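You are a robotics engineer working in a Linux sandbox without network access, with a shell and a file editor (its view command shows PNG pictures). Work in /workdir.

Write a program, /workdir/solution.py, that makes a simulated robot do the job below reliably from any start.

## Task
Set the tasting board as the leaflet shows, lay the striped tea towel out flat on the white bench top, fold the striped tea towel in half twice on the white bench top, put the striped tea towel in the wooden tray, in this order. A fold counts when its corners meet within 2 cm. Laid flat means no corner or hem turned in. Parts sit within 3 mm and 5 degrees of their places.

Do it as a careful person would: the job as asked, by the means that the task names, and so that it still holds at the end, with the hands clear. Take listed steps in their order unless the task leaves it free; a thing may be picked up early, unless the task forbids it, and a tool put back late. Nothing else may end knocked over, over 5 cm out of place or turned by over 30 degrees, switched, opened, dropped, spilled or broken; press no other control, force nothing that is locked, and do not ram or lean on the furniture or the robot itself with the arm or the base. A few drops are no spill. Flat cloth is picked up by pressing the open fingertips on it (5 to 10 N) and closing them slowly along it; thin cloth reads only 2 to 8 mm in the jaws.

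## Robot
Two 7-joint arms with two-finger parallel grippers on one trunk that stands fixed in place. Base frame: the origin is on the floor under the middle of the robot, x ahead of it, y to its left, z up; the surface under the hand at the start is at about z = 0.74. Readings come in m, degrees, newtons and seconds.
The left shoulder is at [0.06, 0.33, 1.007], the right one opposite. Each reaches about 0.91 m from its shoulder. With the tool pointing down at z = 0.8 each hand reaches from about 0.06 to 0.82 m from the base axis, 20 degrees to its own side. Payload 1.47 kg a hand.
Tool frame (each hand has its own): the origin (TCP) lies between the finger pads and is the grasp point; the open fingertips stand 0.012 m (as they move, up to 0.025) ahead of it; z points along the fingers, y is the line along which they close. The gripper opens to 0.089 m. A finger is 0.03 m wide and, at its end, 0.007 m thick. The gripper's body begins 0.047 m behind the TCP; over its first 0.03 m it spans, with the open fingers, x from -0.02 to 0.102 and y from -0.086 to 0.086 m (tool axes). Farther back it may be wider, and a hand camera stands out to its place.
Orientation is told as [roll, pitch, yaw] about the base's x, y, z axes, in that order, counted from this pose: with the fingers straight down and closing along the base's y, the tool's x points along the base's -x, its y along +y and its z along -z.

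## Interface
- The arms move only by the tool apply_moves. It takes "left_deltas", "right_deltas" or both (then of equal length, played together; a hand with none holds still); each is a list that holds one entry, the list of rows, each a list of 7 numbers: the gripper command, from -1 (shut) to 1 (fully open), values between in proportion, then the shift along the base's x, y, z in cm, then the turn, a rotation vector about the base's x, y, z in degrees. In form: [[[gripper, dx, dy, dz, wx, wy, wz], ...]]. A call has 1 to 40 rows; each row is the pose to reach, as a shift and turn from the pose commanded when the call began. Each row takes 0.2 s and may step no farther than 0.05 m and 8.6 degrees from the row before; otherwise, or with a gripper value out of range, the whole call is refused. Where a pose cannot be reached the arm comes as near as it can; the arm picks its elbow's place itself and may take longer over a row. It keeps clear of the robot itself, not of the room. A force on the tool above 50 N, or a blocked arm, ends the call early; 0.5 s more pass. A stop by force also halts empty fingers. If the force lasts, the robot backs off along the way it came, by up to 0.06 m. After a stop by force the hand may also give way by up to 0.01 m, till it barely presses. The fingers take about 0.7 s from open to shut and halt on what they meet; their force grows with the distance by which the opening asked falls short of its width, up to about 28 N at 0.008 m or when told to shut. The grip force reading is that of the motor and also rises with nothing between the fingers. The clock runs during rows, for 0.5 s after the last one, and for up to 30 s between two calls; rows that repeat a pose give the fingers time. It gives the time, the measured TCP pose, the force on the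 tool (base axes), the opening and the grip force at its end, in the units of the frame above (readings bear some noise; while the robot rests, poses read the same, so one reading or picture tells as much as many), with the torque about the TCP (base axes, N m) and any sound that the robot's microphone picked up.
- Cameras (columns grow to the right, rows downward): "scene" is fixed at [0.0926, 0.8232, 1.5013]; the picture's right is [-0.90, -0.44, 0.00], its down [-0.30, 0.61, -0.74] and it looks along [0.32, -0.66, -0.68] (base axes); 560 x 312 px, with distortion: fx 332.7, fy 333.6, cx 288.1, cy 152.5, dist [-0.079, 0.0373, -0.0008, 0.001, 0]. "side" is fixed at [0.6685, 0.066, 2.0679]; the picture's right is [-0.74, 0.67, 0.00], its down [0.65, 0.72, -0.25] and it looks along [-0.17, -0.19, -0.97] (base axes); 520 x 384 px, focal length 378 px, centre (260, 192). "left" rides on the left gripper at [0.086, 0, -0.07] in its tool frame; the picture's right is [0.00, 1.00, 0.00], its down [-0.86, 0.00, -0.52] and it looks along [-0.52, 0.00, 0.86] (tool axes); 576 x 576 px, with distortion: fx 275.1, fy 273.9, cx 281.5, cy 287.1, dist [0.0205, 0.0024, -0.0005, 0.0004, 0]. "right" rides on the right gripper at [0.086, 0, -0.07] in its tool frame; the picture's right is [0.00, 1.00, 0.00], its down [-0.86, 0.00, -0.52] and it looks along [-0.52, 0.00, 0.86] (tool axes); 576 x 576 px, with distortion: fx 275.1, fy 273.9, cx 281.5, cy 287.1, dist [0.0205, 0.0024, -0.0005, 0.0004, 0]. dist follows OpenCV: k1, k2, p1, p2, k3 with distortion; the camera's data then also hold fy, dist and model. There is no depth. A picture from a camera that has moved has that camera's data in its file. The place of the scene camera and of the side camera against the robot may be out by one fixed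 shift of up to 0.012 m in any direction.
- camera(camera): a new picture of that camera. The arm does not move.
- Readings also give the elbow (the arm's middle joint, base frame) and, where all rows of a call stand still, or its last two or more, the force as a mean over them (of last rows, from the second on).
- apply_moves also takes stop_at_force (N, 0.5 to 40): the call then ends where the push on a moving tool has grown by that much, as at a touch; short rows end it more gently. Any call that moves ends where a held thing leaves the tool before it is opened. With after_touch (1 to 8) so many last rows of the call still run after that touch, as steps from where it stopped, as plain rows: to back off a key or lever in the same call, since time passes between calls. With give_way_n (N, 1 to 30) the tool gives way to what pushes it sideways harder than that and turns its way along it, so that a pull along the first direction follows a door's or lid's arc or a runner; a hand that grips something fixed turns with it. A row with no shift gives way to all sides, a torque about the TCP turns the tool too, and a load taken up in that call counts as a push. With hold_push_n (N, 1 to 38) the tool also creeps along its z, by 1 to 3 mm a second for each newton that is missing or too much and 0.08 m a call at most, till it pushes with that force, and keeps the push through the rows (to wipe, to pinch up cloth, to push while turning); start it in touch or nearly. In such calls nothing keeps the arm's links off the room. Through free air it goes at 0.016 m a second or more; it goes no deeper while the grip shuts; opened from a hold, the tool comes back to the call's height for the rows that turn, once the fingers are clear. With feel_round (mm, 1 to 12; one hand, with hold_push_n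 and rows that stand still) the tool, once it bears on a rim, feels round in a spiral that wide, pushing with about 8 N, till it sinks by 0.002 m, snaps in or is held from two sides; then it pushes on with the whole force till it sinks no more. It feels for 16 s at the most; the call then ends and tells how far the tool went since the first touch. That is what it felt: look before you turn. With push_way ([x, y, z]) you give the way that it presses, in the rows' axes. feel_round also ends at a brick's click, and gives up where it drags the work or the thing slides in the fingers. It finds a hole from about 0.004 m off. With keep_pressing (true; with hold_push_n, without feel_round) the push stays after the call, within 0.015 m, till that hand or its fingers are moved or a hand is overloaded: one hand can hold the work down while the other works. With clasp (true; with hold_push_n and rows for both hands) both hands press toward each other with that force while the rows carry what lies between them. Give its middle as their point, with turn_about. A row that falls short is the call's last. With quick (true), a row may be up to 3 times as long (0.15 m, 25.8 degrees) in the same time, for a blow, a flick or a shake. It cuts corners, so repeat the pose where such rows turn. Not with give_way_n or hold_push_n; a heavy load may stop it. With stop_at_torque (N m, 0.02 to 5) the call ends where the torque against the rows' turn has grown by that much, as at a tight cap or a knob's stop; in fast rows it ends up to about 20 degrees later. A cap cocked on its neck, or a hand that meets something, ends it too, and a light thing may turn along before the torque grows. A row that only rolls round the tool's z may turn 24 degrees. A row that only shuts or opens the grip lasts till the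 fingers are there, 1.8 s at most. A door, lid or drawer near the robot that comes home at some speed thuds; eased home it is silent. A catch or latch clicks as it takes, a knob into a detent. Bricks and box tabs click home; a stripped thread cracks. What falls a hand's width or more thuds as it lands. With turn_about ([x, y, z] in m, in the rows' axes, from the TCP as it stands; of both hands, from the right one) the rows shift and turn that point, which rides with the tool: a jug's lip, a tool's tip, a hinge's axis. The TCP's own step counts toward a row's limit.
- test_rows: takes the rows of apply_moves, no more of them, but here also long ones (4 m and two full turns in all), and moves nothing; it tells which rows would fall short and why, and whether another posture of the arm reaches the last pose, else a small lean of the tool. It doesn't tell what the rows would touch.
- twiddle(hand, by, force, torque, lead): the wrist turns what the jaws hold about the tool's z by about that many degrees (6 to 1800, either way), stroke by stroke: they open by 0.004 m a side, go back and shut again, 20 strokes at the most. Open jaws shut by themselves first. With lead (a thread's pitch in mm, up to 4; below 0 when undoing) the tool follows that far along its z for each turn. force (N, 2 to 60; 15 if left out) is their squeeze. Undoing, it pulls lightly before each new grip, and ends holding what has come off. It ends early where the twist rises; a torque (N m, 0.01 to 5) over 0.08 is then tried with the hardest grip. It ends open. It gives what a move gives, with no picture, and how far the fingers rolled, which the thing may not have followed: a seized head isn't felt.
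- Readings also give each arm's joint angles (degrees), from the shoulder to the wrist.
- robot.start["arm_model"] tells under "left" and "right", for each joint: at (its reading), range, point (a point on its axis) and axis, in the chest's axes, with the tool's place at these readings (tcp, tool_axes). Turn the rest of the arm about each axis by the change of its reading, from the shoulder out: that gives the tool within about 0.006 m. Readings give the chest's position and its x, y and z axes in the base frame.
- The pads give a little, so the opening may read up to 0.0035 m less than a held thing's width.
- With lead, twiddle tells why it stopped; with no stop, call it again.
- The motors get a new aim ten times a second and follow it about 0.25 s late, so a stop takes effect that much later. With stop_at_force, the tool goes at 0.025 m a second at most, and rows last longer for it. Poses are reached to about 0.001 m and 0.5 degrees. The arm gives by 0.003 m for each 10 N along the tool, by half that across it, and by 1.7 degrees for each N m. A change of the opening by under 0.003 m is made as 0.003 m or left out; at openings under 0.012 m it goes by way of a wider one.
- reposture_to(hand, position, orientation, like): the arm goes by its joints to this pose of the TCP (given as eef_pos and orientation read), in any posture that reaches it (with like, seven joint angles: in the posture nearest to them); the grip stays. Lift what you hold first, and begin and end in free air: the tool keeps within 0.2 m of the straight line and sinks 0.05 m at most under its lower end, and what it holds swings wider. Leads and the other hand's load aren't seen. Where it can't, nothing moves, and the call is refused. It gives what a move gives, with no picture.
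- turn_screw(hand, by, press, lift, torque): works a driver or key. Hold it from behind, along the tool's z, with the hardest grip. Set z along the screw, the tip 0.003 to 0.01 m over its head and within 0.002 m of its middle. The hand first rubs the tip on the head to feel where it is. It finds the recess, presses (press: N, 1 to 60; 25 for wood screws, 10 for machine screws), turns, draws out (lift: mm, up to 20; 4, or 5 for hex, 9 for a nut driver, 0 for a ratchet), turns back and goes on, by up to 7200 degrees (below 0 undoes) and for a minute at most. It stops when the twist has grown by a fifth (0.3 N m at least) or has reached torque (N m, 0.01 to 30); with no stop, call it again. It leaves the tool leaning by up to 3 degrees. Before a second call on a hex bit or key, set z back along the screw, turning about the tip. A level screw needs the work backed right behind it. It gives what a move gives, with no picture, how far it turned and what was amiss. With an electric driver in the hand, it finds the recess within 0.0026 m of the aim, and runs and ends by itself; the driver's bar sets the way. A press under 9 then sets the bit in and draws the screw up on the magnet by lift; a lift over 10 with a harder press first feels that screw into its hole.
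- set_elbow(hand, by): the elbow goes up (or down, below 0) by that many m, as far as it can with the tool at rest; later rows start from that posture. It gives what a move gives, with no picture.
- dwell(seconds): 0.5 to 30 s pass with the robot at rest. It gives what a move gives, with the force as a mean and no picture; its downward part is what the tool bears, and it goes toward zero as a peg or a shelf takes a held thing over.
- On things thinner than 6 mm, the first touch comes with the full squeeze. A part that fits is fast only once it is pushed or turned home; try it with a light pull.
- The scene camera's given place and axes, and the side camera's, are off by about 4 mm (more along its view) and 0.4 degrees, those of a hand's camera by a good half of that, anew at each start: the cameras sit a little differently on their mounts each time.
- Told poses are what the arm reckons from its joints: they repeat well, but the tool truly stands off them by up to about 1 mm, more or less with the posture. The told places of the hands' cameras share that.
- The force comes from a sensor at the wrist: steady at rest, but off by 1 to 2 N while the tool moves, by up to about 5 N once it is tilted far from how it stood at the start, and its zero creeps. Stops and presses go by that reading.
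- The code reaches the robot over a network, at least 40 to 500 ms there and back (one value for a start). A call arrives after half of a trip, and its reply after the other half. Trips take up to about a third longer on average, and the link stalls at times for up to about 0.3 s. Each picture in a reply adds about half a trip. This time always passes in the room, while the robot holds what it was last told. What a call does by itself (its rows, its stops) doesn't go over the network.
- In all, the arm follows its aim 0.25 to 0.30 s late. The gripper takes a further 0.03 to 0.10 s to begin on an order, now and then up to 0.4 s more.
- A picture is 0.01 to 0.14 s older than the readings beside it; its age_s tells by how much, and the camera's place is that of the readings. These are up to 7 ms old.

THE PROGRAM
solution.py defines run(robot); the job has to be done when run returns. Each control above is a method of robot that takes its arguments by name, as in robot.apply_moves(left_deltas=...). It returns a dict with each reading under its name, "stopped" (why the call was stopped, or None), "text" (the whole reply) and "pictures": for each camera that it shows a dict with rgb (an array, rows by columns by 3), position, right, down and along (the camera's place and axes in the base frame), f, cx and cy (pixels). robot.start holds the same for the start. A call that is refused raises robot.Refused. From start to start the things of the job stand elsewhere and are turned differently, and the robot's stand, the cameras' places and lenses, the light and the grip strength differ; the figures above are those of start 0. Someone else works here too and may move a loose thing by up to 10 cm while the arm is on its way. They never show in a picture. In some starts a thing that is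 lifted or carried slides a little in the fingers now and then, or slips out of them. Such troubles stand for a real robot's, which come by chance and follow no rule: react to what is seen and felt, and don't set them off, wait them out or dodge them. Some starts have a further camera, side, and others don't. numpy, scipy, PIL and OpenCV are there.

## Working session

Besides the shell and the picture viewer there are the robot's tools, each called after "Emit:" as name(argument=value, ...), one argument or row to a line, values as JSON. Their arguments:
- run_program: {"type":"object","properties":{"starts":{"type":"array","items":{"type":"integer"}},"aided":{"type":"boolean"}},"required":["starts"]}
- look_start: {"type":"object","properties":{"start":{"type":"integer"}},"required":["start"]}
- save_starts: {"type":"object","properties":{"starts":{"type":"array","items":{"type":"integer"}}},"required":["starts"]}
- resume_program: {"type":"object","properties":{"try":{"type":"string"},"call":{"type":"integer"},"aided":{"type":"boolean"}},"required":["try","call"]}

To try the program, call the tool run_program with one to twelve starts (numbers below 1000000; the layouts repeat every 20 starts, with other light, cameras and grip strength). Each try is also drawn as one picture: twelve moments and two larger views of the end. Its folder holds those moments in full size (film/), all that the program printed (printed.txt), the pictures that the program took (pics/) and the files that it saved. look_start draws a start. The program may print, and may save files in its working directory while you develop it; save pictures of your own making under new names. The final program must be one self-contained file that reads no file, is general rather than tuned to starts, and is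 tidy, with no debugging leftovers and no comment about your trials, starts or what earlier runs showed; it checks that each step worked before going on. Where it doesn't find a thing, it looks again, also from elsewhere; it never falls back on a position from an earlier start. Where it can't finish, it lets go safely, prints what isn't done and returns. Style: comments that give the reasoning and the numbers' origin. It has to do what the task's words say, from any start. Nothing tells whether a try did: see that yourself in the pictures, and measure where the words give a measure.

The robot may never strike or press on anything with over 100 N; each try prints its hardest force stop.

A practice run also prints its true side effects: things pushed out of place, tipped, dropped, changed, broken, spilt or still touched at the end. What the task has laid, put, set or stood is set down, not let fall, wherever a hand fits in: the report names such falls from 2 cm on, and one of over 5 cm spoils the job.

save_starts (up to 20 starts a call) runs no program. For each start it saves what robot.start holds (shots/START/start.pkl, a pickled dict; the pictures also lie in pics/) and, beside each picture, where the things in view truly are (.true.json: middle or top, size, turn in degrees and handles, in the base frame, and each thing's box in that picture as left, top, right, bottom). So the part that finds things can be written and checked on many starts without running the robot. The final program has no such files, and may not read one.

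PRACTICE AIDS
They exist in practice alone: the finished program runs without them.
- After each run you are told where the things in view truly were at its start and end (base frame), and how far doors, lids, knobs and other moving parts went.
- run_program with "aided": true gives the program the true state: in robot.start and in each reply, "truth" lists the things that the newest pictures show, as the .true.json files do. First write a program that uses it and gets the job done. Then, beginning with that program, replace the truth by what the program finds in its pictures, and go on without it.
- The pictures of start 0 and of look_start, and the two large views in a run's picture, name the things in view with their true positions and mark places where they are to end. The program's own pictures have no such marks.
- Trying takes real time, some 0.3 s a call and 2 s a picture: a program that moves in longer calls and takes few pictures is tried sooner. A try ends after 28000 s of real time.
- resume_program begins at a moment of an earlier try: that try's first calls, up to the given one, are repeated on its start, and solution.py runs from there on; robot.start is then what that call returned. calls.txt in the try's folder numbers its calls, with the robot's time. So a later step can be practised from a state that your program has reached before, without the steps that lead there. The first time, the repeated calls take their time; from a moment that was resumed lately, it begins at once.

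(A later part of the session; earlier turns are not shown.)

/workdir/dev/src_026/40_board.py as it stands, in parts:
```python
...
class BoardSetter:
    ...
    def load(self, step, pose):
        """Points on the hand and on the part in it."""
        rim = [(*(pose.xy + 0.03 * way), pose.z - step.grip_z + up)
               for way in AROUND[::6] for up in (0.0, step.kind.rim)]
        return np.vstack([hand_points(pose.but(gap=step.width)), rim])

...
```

View /workdir/v/a.jpg

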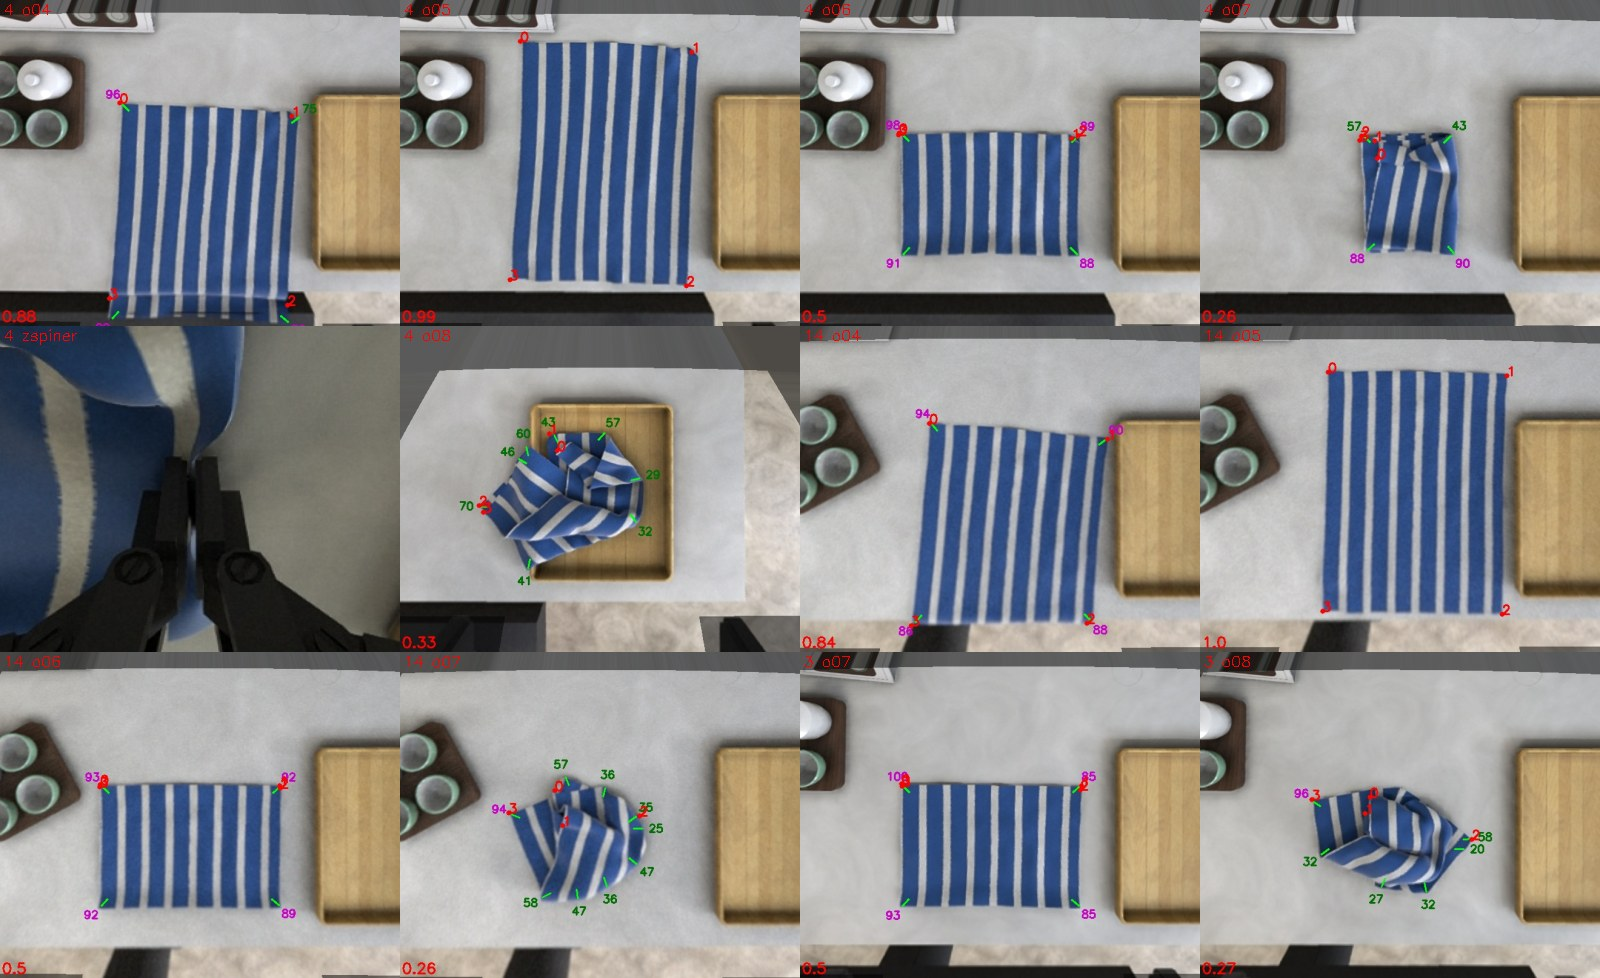

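```bash
cd /workdir; cat src/10_motion.py src/35_bench.py src/50_towel_see.py
```

```text
from collections import namedtuple

import numpy as np
import cv2
from scipy.optimize import least_squares
from scipy.spatial.transform import Rotation

HANDS = ("left", "right")
SHOULDER = {"left": np.array([0.06, 0.33]), "right": np.array([0.06, -0.33])}
TOOL_DOWN = np.diag([-1.0, 1.0, -1.0])   # tool axes (columns) at orientation 0, 0, 0
FULL_GAP = 0.089
NEAREST, FARTHEST = 0.14, 0.618          # stretch() with the elbow well inside its limits
AROUND = np.array([(np.cos(a), np.sin(a)) for a in np.radians(range(0, 360, 5))])


class Failed(Exception):
    """A step that could not be done, even after its retries."""


def unit(v):
    v = np.asarray(v, float)
    return v / max(np.linalg.norm(v), 1e-9)


def heading(v):
    return np.degrees(np.arctan2(v[1], v[0]))


def direction(degrees):
    return np.array([np.cos(np.radians(degrees)), np.sin(np.radians(degrees))])


def left_of(v):
    return np.array([-v[1], v[0]])


def wrap(degrees):
    return (degrees + 180.0) % 360.0 - 180.0


def dist(a, b):
    return float(np.linalg.norm(np.asarray(a, float) - b))


class Pose:
    """A hand's place, yaw, lean and opening.

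    The yaw is not wrapped, so that it also says which way round the wrist turns. The lean is
    a level vector: the way in which the fingertips swing out of the vertical, in degrees.
    """

    def __init__(self, xy, z, yaw, lean=(0.0, 0.0), gap=FULL_GAP):
        self.xy = np.array(xy[:2], float)
        self.z, self.yaw, self.gap = float(z), float(yaw), float(gap)
        self.lean = np.array(lean, float)

    def but(self, **changes):
        fields = dict(xy=self.xy, z=self.z, yaw=self.yaw, lean=self.lean, gap=self.gap)
        return Pose(**{**fields, **changes})

    def toward(self, other, t):
        return Pose(*(a + t * (b - a) for a, b in zip(self._fields(), other._fields())))

    def _fields(self):
        return self.xy, self.z, self.yaw, self.lean, self.gap

    @property
    def pos(self):
        return np.array([*self.xy, self.z])

    @property
    def rot(self):
        tilt = Rotation.from_rotvec([self.lean[1], -self.lean[0], 0.0], degrees=True)
        return tilt * Rotation.from_euler("z", self.yaw, degrees=True)

    @property
    def axes(self):
        return self.rot.as_matrix() @ TOOL_DOWN


def mid_yaw(hand, xy):
    """The yaw at which the last joint is mid-range: the camera side faces away from the shoulder."""
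    return 180.0 + heading(np.asarray(xy[:2]) - SHOULDER[hand])


def wind(hand, xy, yaw):
    """The same yaw, wound so that the last joint has it within its range."""
    return mid_yaw(hand, xy) + wrap(yaw - mid_yaw(hand, xy))


def hand_balls(hand, pose):
    """Balls (x, y, z, radius) that cover a hand, its wrist and the near part of its forearm."""
    jaw = pose.gap / 2
    # In tool axes, from the gripper's data and from side views of one hand by the other.
    balls = [(0.093, 0, -0.085, 0.022), (0.06, 0, -0.11, 0.014),      # camera and stalk
             (-0.04, 0, -0.105, 0.026),                               # box on the back
             (0, 0, -0.18, 0.045), (0, 0, -0.25, 0.055)]              # wrist
    for side in (1, -1):
        balls += [(0, side * (jaw + 0.005), 0.003, 0.018), (0, side * (jaw + 0.012), -0.035, 0.02),
                  (0, side * (jaw + 0.027), -0.07, 0.018),            # finger and knuckle
                  (0, side * 0.028, -0.076, 0.03), (0, side * 0.018, -0.13, 0.04)]   # body
    balls = np.array(balls)
    balls[:, :3] = pose.pos + balls[:, :3] @ pose.axes.T
    # The forearm comes from the shoulder's side and passes the wrist on its right.
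    back = np.append(unit(SHOULDER[hand] - balls[4, :2]), 0.0)
    right, up = np.append(left_of(back), 0.0), np.array([0.0, 0.0, 1.0])
    arm = [balls[4, :3] + b * back + r * right + u * up
           for b, r, u in ((0.076, 0, 0), (0.076, 0.05, 0), (0.16, 0.04, 0.04), (0.24, 0, 0.07))]
    return np.vstack([balls, np.column_stack([arm, np.full(len(arm), 0.052)])])


def room_between(left, right):
    """The narrowest gap between the two hands at these poses."""
    a, b = hand_balls("left", left), hand_balls("right", right)
    return (np.linalg.norm(a[:, None, :3] - b[:, :3], axis=2) - a[:, None, 3] - b[:, 3]).min()


def stretch(hand, pose):
    """How far the wrist's bend is from the shoulder; 0.645 m at most for a straight arm."""
    wrist = pose.pos - 0.247 * pose.axes[:, 2]
    return np.linalg.norm(wrist - np.append(SHOULDER[hand], 1.007)) - 0.076


def hand_points(pose):
    """Points on those parts of a hand that come nearest to things on the bench."""
    jaw, tip = pose.gap / 2, fingertip(pose.gap)
    finger = ((0.0, tip), (0.007, tip), (0.012, 0.0), (0.02, -0.02), (0.03, -0.035), (0.042, -0.047))
    points = [(x, side * (jaw + out), z) for out, z in finger
              for x in (-0.015, 0.0, 0.015) for side in (1, -1)]
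    points += [(x, y, -0.06) for x in (-0.03, 0.03, 0.06, 0.085, 0.11) for y in (-0.025, 0.0, 0.025)]
    points += [(x, y, z) for x, y in 0.065 * AROUND[::6] for z in (-0.085, -0.2)]
    return pose.pos + np.array(points) @ pose.axes.T


def fingertip(gap):
    """How far the fingertips stand ahead of the TCP: 12 mm when open, 25 mm when near shut."""
    return np.interp(gap, (0.03, 0.05, 0.07, FULL_GAP), (0.025, 0.024, 0.02, 0.012))


def in_reach(hand, pose, way=None):
    """The pose, leaned as little as will bring its wrist within the arm's range."""
    outward = unit(pose.xy - SHOULDER[hand])
    way = outward if way is None else np.asarray(way, float)
    if stretch(hand, pose) < NEAREST:
        way = -outward
    for degrees in range(0, 71, 2):
        leaned = pose.but(lean=pose.lean + degrees * way)
        if NEAREST <= stretch(hand, leaned) <= FARTHEST:
            break
    return leaned


class Arms:
    """Absolute moves on top of the robot's relative rows."""

    def __init__(self, robot):
        self.robot = robot
        self.reply = robot.start
        self.mount = {h: np.zeros(6) for h in HANDS}
        self.pose = {h: self.measured(h) for h in HANDS}

    def measured(self, hand):
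        pos = self.reply[hand + "_eef_pos"]
        rot = Rotation.from_euler("xyz", self.reply[hand + "_orientation"], degrees=True)
        fingers = rot.apply([0.0, 0.0, -1.0])
        lean = unit(fingers[:2]) * np.degrees(np.arccos(np.clip(-fingers[2], -1, 1)))
        yaw = (Pose(pos, 0, 0, lean).rot.inv() * rot).as_euler("xyz", degrees=True)[2]
        # The last joint's reading tells the winding; the two arms count it in mirrored senses.
        joint = self.reply[hand + "_joint angles"][6] * (1 if hand == "left" else -1)
        near = mid_yaw(hand, pos) + joint
        return Pose(pos, pos[2], near + wrap(yaw - near), lean, self.gap(hand))

    def gap(self, hand):
        return self.reply[hand + "_finger_gap"]

    def force(self, hand):
        return np.array(self.reply.get(hand + "_mean force") or self.reply[hand + "_force"])

    def _rows(self, paths):
        args = {}
        for hand, path in paths.items():
            start, rows, last = self.pose[hand], [], np.zeros(3)
            for pose in path:
                turn = (pose.rot * start.rot.inv()).as_rotvec(degrees=True)
                other = turn - 360.0 * unit(turn)   # the same turn, told the long way round
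                last = turn if dist(turn, last) <= dist(other, last) else other
                grip = np.clip(2 * pose.gap / FULL_GAP - 1, -1, 1)
                rows.append([float(v) for v in (grip, *(100 * (pose.pos - start.pos)), *last)])
            args[hand + "_deltas"] = [rows]
        return args

    def play(self, paths, **options):
        """Plays one pose a row for each hand. True if every hand got to its last pose."""
        count = len(next(iter(paths.values())))
        for first in range(0, count, 40):
            part = {h: p[first:first + 40] for h, p in paths.items()}
            self.reply = self.robot.apply_moves(**self._rows(part), **options)
            arrived = self.reply["stopped"] is None
            for hand, path in part.items():
                want, got = path[-1], self.measured(hand)
                # The hand trails its aim by up to 3 mm as a call ends; more means that the
                # robot has dropped the aim, and its rows then count from where the hand is.
                off = (dist(want.pos, got.pos) > 0.005
                       or (want.rot * got.rot.inv()).magnitude() > np.radians(3))
                if off or self.reply["stopped"] or "hold_push_n" in options:
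                    want = got.but(gap=want.gap)
                self.pose[hand] = want
                arrived = arrived and not off
            if not arrived:
                return False
        return True

    def trace(self, ways, step=0.04, turn=8.0, rest=0):
        """Rows through each hand's waypoints, the hands in step, easing in and out."""
        ways = {h: [self.pose[h]] + (w if isinstance(w, list) else [w]) for h, w in ways.items()}
        legs = len(next(iter(ways.values()))) - 1
        cost = [max(max(dist(w[i].pos, w[i + 1].pos) / step,
                        (abs(w[i].yaw - w[i + 1].yaw) + dist(w[i].lean, w[i + 1].lean)) / turn,
                        1e-3) for w in ways.values()) for i in range(legs)]
        marks = np.concatenate([[0.0], np.cumsum(cost)])
        count = int(np.ceil(marks[-1])) + (1 if marks[-1] > 0.5 else 0)
        speed = np.ones(count)
        speed[[0, -1]] = 0.5
        stations = np.interp(np.cumsum(speed) / speed.sum() * marks[-1], marks, range(legs + 1))
        paths = {}
        for hand, w in ways.items():
            legs_at = np.minimum(stations.astype(int), legs - 1)
            path = [w[i].toward(w[i + 1], s - i).but(gap=w[i + 1].gap)
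                    for i, s in zip(legs_at, stations)]
            paths[hand] = path + [path[-1]] * rest
        return paths

    def move(self, ways, step=0.045, turn=8.0, rest=0, **options):
        """Follows the waypoints, unless that would bring the two hands together."""
        paths = self.trace(ways, step, turn, rest)
        count = len(next(iter(paths.values())))
        poses = {h: paths.get(h, [self.pose[h]] * count) for h in HANDS}
        room = min(map(room_between, poses["left"], poses["right"]))
        if room < min(-0.005, room_between(self.pose["left"], self.pose["right"]) - 0.002):
            raise Failed("the hands would meet")
        return self.play(paths, **options)

    def grip(self, gaps):
        """Moves the fingers alone; such a row lasts till they are there."""
        self.play({h: [self.pose[h].but(gap=gap)] * 2 for h, gap in gaps.items()})

    def elbow_is_out(self, hand):
        """With the elbow swung far out, the first joint meets its stop on inward reaches."""
        return abs(self.reply[hand + "_joint angles"][2]) > 40

    def repose(self, hand, joints):
        """Keeps the hand's pose, in the posture nearest to these joint angles."""
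        try:
            self.reply = self.robot.reposture_to(hand=hand, position=self.reply[hand + "_eef_pos"],
                                                 orientation=self.reply[hand + "_orientation"], like=joints)
        except self.robot.Refused:
            return   # nothing has moved, and the present posture mostly serves too
        self.pose[hand] = self.measured(hand)

    def picture(self, hand):
        pic = self.robot.camera(camera=hand)["pictures"][hand]
        pic = {**pic, **{k: np.array(pic[k], float) for k in ("position", "right", "down", "along")}}
        return {**remounted(pic, self.mount[hand]), "gap": self.gap(hand)}


class Part:
    def __init__(self, kind, xy, foot_z):
        self.kind, self.xy, self.foot_z = kind, xy, foot_z

    @property
    def block(self):
        return Block(self.xy, self.foot_z + self.kind.height, radius=0.0295)


class Bench:
    """Where things stand, as last seen, and the looks that keep it up to date."""

    def __init__(self, arms):
        self.arms = arms
        self.tray = self.board = self.edge = self.leaflet = None
        self.parts = []

    def blocks(self, without=None):
        known = [self.tray, self.board, *(self.leaflet or [])]
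        return [b for b in known if b] + [p.block for p in self.parts if p is not without]

    def clearance(self, points, without=None):
        return min([b.clearance(points) for b in self.blocks(without)], default=1.0)

    def rise(self, hands, z=CLEAR_Z):
        """Lifts these hands straight up, if they are lower than z."""
        low = {h: in_reach(h, self.arms.pose[h].but(z=z)) for h in hands
               if self.arms.pose[h].z < z - 0.005}
        if low:
            self.arms.move(low)

    def travel(self, poses, rest=0):
        """Takes empty hands to these poses, over everything that stands on the bench."""
        self.rise(poses)
        for z in np.arange(CLEAR_Z, 1.09, 0.035):
            ways = {h: [in_reach(h, p.but(z=max(p.z, z))) for p in (self.arms.pose[h], goal)]
                    for h, goal in poses.items()}
            if all(self.clearance(hand_points(a.toward(b, t))) > 0.01
                   for a, b in ways.values() for t in np.linspace(0.1, 0.9, 9)):
                break
        self.arms.move({h: way + [in_reach(h, poses[h])] for h, way in ways.items()}, rest=rest)

    def look_at(self, hand, xy, z, yaw):
        """A picture with xy some 12 degrees off straight down, mid-way in the free field."""
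        ahead = CAMERA_OUT - 0.21 * (z + CAMERA_UP - BENCH_Z)
        self.travel({hand: Pose(xy + ahead * direction(yaw), z, yaw)}, rest=2)
        return self.arms.picture(hand)

    def survey(self):
        # Both cameras turn inward: that is the short way round from the start, at a height
        # above the leaflet.
        self.arms.move({h: in_reach(h, p.but(z=1.08, gap=FULL_GAP)) for h, p in self.arms.pose.items()})
        self.travel({"left": Pose((0.43, 0.12), 1.08, 90), "right": Pose((0.43, -0.42), 1.08, 270)}, 2)
        self.find_tray(self.arms.picture("right"))
        for count, pic in enumerate(self.left_views()):
            if count and self.board and self.edge and self.leaflet and self.all_parts_seen():
                break
        if not (self.board and self.edge):
            raise Failed("the board or the bench's edge was not found")
        # With no leaflet in sight, nothing behind the board counts as free.
        self.leaflet = self.leaflet or [Block(self.board.xy + (0.29, 0.0), 1.0, (0.3, 0.6))]

    def left_views(self):
        """Pictures of the left part of the bench from ever new places, each taken in."""
        for xy, z, yaw in (((0.43, 0.12), 1.08, 90), ((0.43, 0.36), 1.08, 90), ((0.55, 0.25), 1.06, 30),
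                           ((0.42, -0.05), 1.04, 90), ((0.35, 0.2), 1.0, 180), ((0.35, 0.42), 1.0, 180),
                           ((0.58, 0.4), 1.03, 180), ((0.56, 0.12), 1.03, 180)):
            self.travel({"left": Pose(xy, z, yaw)}, rest=2)
            pic = self.arms.picture("left")
            self.board = find_board(pic) or self.board
            self.edge = self.edge or find_front_edge(pic, self.tray)
            if self.board:
                self.leaflet = self.leaflet or find_leaflet(pic, self.board)
            if self.leaflet:
                self.note_parts(pic)
            yield pic

    def find_tray(self, pic):
        for y in (-0.55, -0.35, -0.6, -0.45):
            tray, whole = find_tray(pic)
            if whole:
                self.tray = tray
                return
            pic = self.look_at("right", tray.xy if tray else np.array([0.45, y]), 1.08,
                               self.arms.pose["right"].yaw)
        raise Failed("the tray was not found")

    def note_parts(self, pic, centre=None, reach=0.45):
        """Takes in the loose parts that this picture shows."""
        for kind in (BOWL, CUP, LID):
            for xy in find_rings(pic, kind, BENCH_Z, centre, reach):
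                # The leaflet has prints of all parts: whatever is seen through it is not there.
                sight = np.linspace(pic["position"], (*xy, BENCH_Z + kind.rim), 30)
                if self.board.beside(xy) > 0.01 and all(b.clearance(sight) > 0 for b in self.leaflet):
                    self.note(Part(kind, xy, BENCH_Z))

    def note(self, part):
        """A part replaces whatever was thought to stand in its place."""
        self.parts = [p for p in self.parts
                      if dist(p.xy, part.xy) > 0.04 or p.foot_z + 0.03 < part.foot_z] + [part]

    def all_parts_seen(self):
        kinds = [p.kind for p in self.parts]
        return CUP in kinds and LID in kinds and kinds.count(BOWL) >= 3


# ---------------------------------------------------------------------------- seeing the towel

# The towel, measured lying flat: the stripes run along its length; each edge band is blue.
TOWEL_LENGTH, TOWEL_WIDTH = 0.395, 0.294
STRIPE_PERIOD, WHITE_STRIPE, EDGE_BANDS = 0.038, 0.0125, (0.026, 0.016)


class Tip:
    """A point that sticks out of the towel's outline.

    match is near 1 where the stripes round it are those of a corner lying open; side and
    hem are then the ways in which the long edge and the short one run from it.
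    """

    def __init__(self, xy, inward, match, side=None, hem=None):
        self.xy, self.inward, self.match, self.side, self.hem = xy, inward, match, side, hem
        self.is_open = match > 0.75


class TowelView:
    """The towel's blue stripes and outline in a plan of the bench."""

    def __init__(self, plan):
        self.plan = plan
        colour = plan.colour
        # Lit folds still have twice as much blue as red; the bluest shadows have 1.3 times.
        blue = (colour[..., 2] > 1.6 * colour[..., 0]) & (colour[..., 2] > 0.25) & plan.seen
        blue = plan.opened(blue, 0.003)
        blobs = plan.outlines(plan.closed(blue, 0.031))   # bridges the white stripes
        self.found = bool(blobs) and area_of(blobs[0]) > 0.002
        if self.found:
            self.outline = blobs[0]
            self.mask = plan.filled(self.outline)
            self.blue = blue & self.mask
            self.area = area_of(self.outline)
            self.centre = plan.xy[self.mask].mean(0)
            self.whole = plan.shows_all(self.outline)

    def rectangle(self):
        """The rectangle that most of the outline lies on; its yaw is that of its shorter side."""
        def block(p):
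            return Block(p[:2], BENCH_Z, p[2:4], np.degrees(p[4]))

        first = Block.round_outline(self.outline, BENCH_Z)
        fit = least_squares(lambda p: block(p).beside(self.outline) / 0.0015,
                            [*first.xy, *(first.size - 0.002), np.radians(first.yaw)],
                            x_scale=0.002, loss="cauchy")
        return block(fit.x)

    def gap_to(self, places):
        """How far each place is from the outline."""
        return np.linalg.norm(self.outline - np.asarray(places)[:, None], axis=2).min(1)

    def tips(self):
        """The outline's convex points, each tried against the pattern of a corner."""
        line, reach = self.outline, int(0.024 / self.plan.cell)
        chord = (np.roll(line, reach, 0) + np.roll(line, -reach, 0)) / 2
        jut = np.linalg.norm(chord - line, axis=1) * self.plan.sample(self.mask, chord)
        tips = []
        for i in np.argsort(-jut):
            if jut[i] < 0.0075:
                break
            if all(dist(line[i], t.xy) > 0.022 for t in tips):
                tips.append(self._as_corner(line[i], unit(chord[i] - line[i])))
        return tips

    def _as_corner(self, xy, inward):
        # A patch of 45 by 62 mm from the corner on takes in the edge band, the first white
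        # stripe and part of the next blue one; a 10 mm margin round it has to be bare bench.
        u, v = (a.ravel() for a in np.meshgrid(np.arange(-0.0085, 0.045, 0.003),
                                               np.arange(-0.0085, 0.062, 0.003)))
        shifts = np.stack(np.meshgrid(*[np.arange(-0.004, 0.0041, 0.002)] * 2), -1).reshape(-1, 2)
        best = Tip(xy, inward, 0.0)
        for band in EDGE_BANDS:
            inside = (u > 0) & (v > 0)
            stripe = inside & ((v < band) | ((v - band) % STRIPE_PERIOD > WHITE_STRIPE))
            parts = (stripe, inside & ~stripe, (u < 0) & (v > 0), v < 0)
            for side in (1, -1):
                for turn in np.arange(-28.0, 29.0, 4.0):
                    along = direction(heading(inward) - 45 * side + turn)
                    across = side * left_of(along)
                    patch = np.outer(u, along) + np.outer(v, across)
                    right = self.plan.sample(self.blue, xy + shifts[:, None] + patch) == stripe
                    score = np.prod([right[:, part].mean(1) for part in parts], axis=0)
                    k = np.argmax(score)
                    if score[k] > best.match:
                        best = Tip(xy + shifts[k], unit(along + across), score[k], along, across)
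        return best if best.match > 0.5 else Tip(xy, inward, best.match)
```

```bash
mkdir -p /workdir/sim; cd /workdir/sim; cat > cs.py <<'E'
"""My own rough cloth model, for offline trials."""
import mujoco, numpy as np, cv2, time
from scipy.spatial.transform import Rotation as R
NX,NY=35,26; L,Wd=0.395,0.294
def xml(young=3e4,mu=0.8,mub=0.8,dt=0.002,rad=0.0008,mass=0.03,it=30,edge=None):
    hand=lambda h:f'''<body name="{h}m" mocap="true" pos="0 {1 if h=='l' else -1} 1"/>
    <body name="{h}" pos="0 {1 if h=='l' else -1} 1" gravcomp="1"><freejoint/><inertial pos="0 0 0" mass="0.5" diaginertia=".002 .002 .002"/>'''+''.join(
      f'''<body name="{h}{k}" gravcomp="1"><joint name="{h}{k}" type="slide" axis="0 {s} 0" damping="30" armature="0.3"/><geom type="box" size=".015 .0035 .02" pos="0 {s*0.0035} 0.02" mass="0.03" friction="1.5" contype="2" conaffinity="1" solref="0.004 1" solimp="0.95 0.99 0.001"/></body>''' for k,s in ((0,1),(1,-1)))+'</body>'
    return f'''<mujoco><size memory="200M"/><option timestep="{dt}" solver="CG" iterations="{it}" tolerance="1e-6" integrator="Euler" jacobian="sparse" cone="pyramidal" density="1.2" viscosity="2e-5"/>
    <worldbody><geom name="bench" type="plane" size="2 2 1" friction="{mub}" contype="1" conaffinity="3"/>
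    {hand('l')}{hand('r')}
    <flexcomp name="c" type="grid" count="{NX} {NY} 1" spacing="{L/(NX-1)} {Wd/(NY-1)} 0.01" radius="{rad}" mass="{mass}" dim="2" pos="0 0 {rad}">
    <edge equality="true" solref="0.004 1" solimp="0.95 0.99 0.001" damping="0.0"/><elasticity young="{young}" thickness="0.001" poisson="0" elastic2d="bend" damping="0"/>
    <contact condim="3" friction="{mu}" solref="0.004 1" solimp="0.95 0.99 0.001" selfcollide="auto" internal="false" contype="1" conaffinity="1"/></flexcomp></worldbody>
    <equality><weld body1="l" body2="lm" solref="0.02 1"/><weld body1="r" body2="rm" solref="0.02 1"/></equality>
    <actuator>'''+''.join(f'<position joint="{h}{k}" kp="3000" forcerange="-15 15"/>' for h in 'lr' for k in (0,1))+'</actuator></mujoco>'
if __name__=='__main__':
    m=mujoco.MjModel.from_xml_string(xml()); d=mujoco.MjData(m); print(m.nv,m.nflexvert,m.nflexelem)
    for k in range(3):
        t=time.time(); mujoco.mj_step(m,d,50); print((time.time()-t)/50,d.ncon,d.nefc,d.solver_niter[:1],d.flexvert_xpos[:,2].min(),d.flexvert_xpos[:,2].max())
E
timeout 300 python3 cs.py
```

```text
2746 910 1700
0.00369051456451416 50 2821 [0] -0.03129590731565631 0.005507626307060136
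0.003725109100341797 50 2821 [0] -0.03701698334816651 0.01616734821447025
0.00366734504699707 50 2821 [1] -0.023583540543087592 0.010115103749918062
```

```bash
cd /workdir; rm -rf sim; grep -E '^  #28[78] ' runs/031_start1/log.txt | cut -c1-600; echo; grep -E '^  #36[78] ' runs/031_start18/log.txt | cut -c1-600; echo; grep -E '^  #44[01] ' runs/031_start10/log.txt | cut -c1-500; python3 - <<'E'
import pickle,glob,numpy as np
last=None
for f in sorted(glob.glob('runs/031_start13/c*.pkl'))[20:]:
    t=pickle.load(open(f,'rb'))['truth'] or []
    b={tuple(np.round(x['centre'][:2],3)):x.get('yaw') for x in t if x['name']=='tasting bowl'}
    if len(b)==3 and b!=last: print(f[-14:],{tuple(map(float,k)):v for k,v in b.items()}); last=b
E
```

```text
  #287 885.0s/1659 apply  l n9 [0.3338, -0.1542, 0.777] [-4.0, 11.5, 119.4] F[0.6, -0.4, -0.3] g0.0305/0.2 J[30, 31, 30, 117, -40, 29, 30] r n9 [0.2717, -0.3384, 0.7738] [-0.3, -2.0, 177.4] F[-0.3, 0.3, 0.4] g0.0297/0.0 J[13, -26, -23, 178, -20, 30, 13] 
  #288 887.6s/1664 apply {'hold_push_n': 4} l n14 [0.439, -0.1547, 0.7697] [-3.9, 11.3, 119.4] F[2.2, -0.6, -0.4] g0.0305/0.0 J[26, 40, 28, 102, -37, 33, 17] r n14 [0.374, -0.3394, 0.7662] [0.0, -2.2, 177.3] F[-0.4, -0.2, 0.7] g0.0297/0.0 J[26, -2, -28, 159, -2, 25, 2] stops so far: 1, the hardest at 50 N stopped in row 9 (right hand): the force on the tool passed its limit at 50 N (the readings are from after the stop); the commanded pose is now the measured one 

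  #367 1008.4s/1915 apply  r n8 [0.3403, -0.2058, 0.7782] [0.0, 0.3, 108.4] F[0.6, 0.2, -0.4] g0.0475/0.1 J[9, -7, 15, 162, 3, 24, 93] 
  #368 1012.3s/1924 apply {'hold_push_n': 7} r n12 [0.3403, -0.2061, 0.765] [0.1, 0.2, 108.4] F[0.8, 1.0, 1.5] g0.0029/8.1 J[9, -3, 15, 162, 2, 21, 94] stops so far: 1, the hardest at 50 N stopped in row 10 (right hand): the force on the tool passed its limit at 50 N (the readings are from after the stop); the commanded pose is now the measured one 

  #440 1176.9s/2624 apply  l n20 [0.2254, -0.1859, 0.9143] [0.3, -0.2, 114.5] F[-0.7, 0.8, 0.3] g0.0475/0.1 J[-50, -36, 109, 102, 37, 68, -18] left hand out of reach, approached as far as the arm can: row 18 (row 18: the arm would meet the other arm; short by 0.034 m and 4.0 degrees) 
  #441 1180.1s/2627 apply  l n12 [0.2366, -0.3353, 0.846] [-0.2, -0.1, 103.7] F[-0.9, 0.8, -0.1] g0.0475/0.1 J[-101, -53, 173, 57, 5, 69, -3] left hand out of reach, approached as far as the arm can: row 8 (row 8: the arm would meet the other arm; short by 0.009 m and 0.0 degrees) 
/c078_left.pkl {(0.485, 0.395): -62.0, (0.459, 0.487): -19.0, (0.592, 0.167): -107.0}
/c083_left.pkl {(0.627, 0.157): -109.0, (0.459, 0.487): -19.0, (0.592, 0.167): -107.0}
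/c089_left.pkl {(0.664, 0.161): -109.0, (0.459, 0.487): -19.0, (0.592, 0.167): -107.0}
/c097_left.pkl {(0.664, 0.161): -109.0, (0.694, 0.256): -162.0, (0.592, 0.167): -107.0}
/c103_left.pkl {(0.664, 0.161): -109.0, (0.669, 0.231): -162.0, (0.592, 0.167): -107.0}
```

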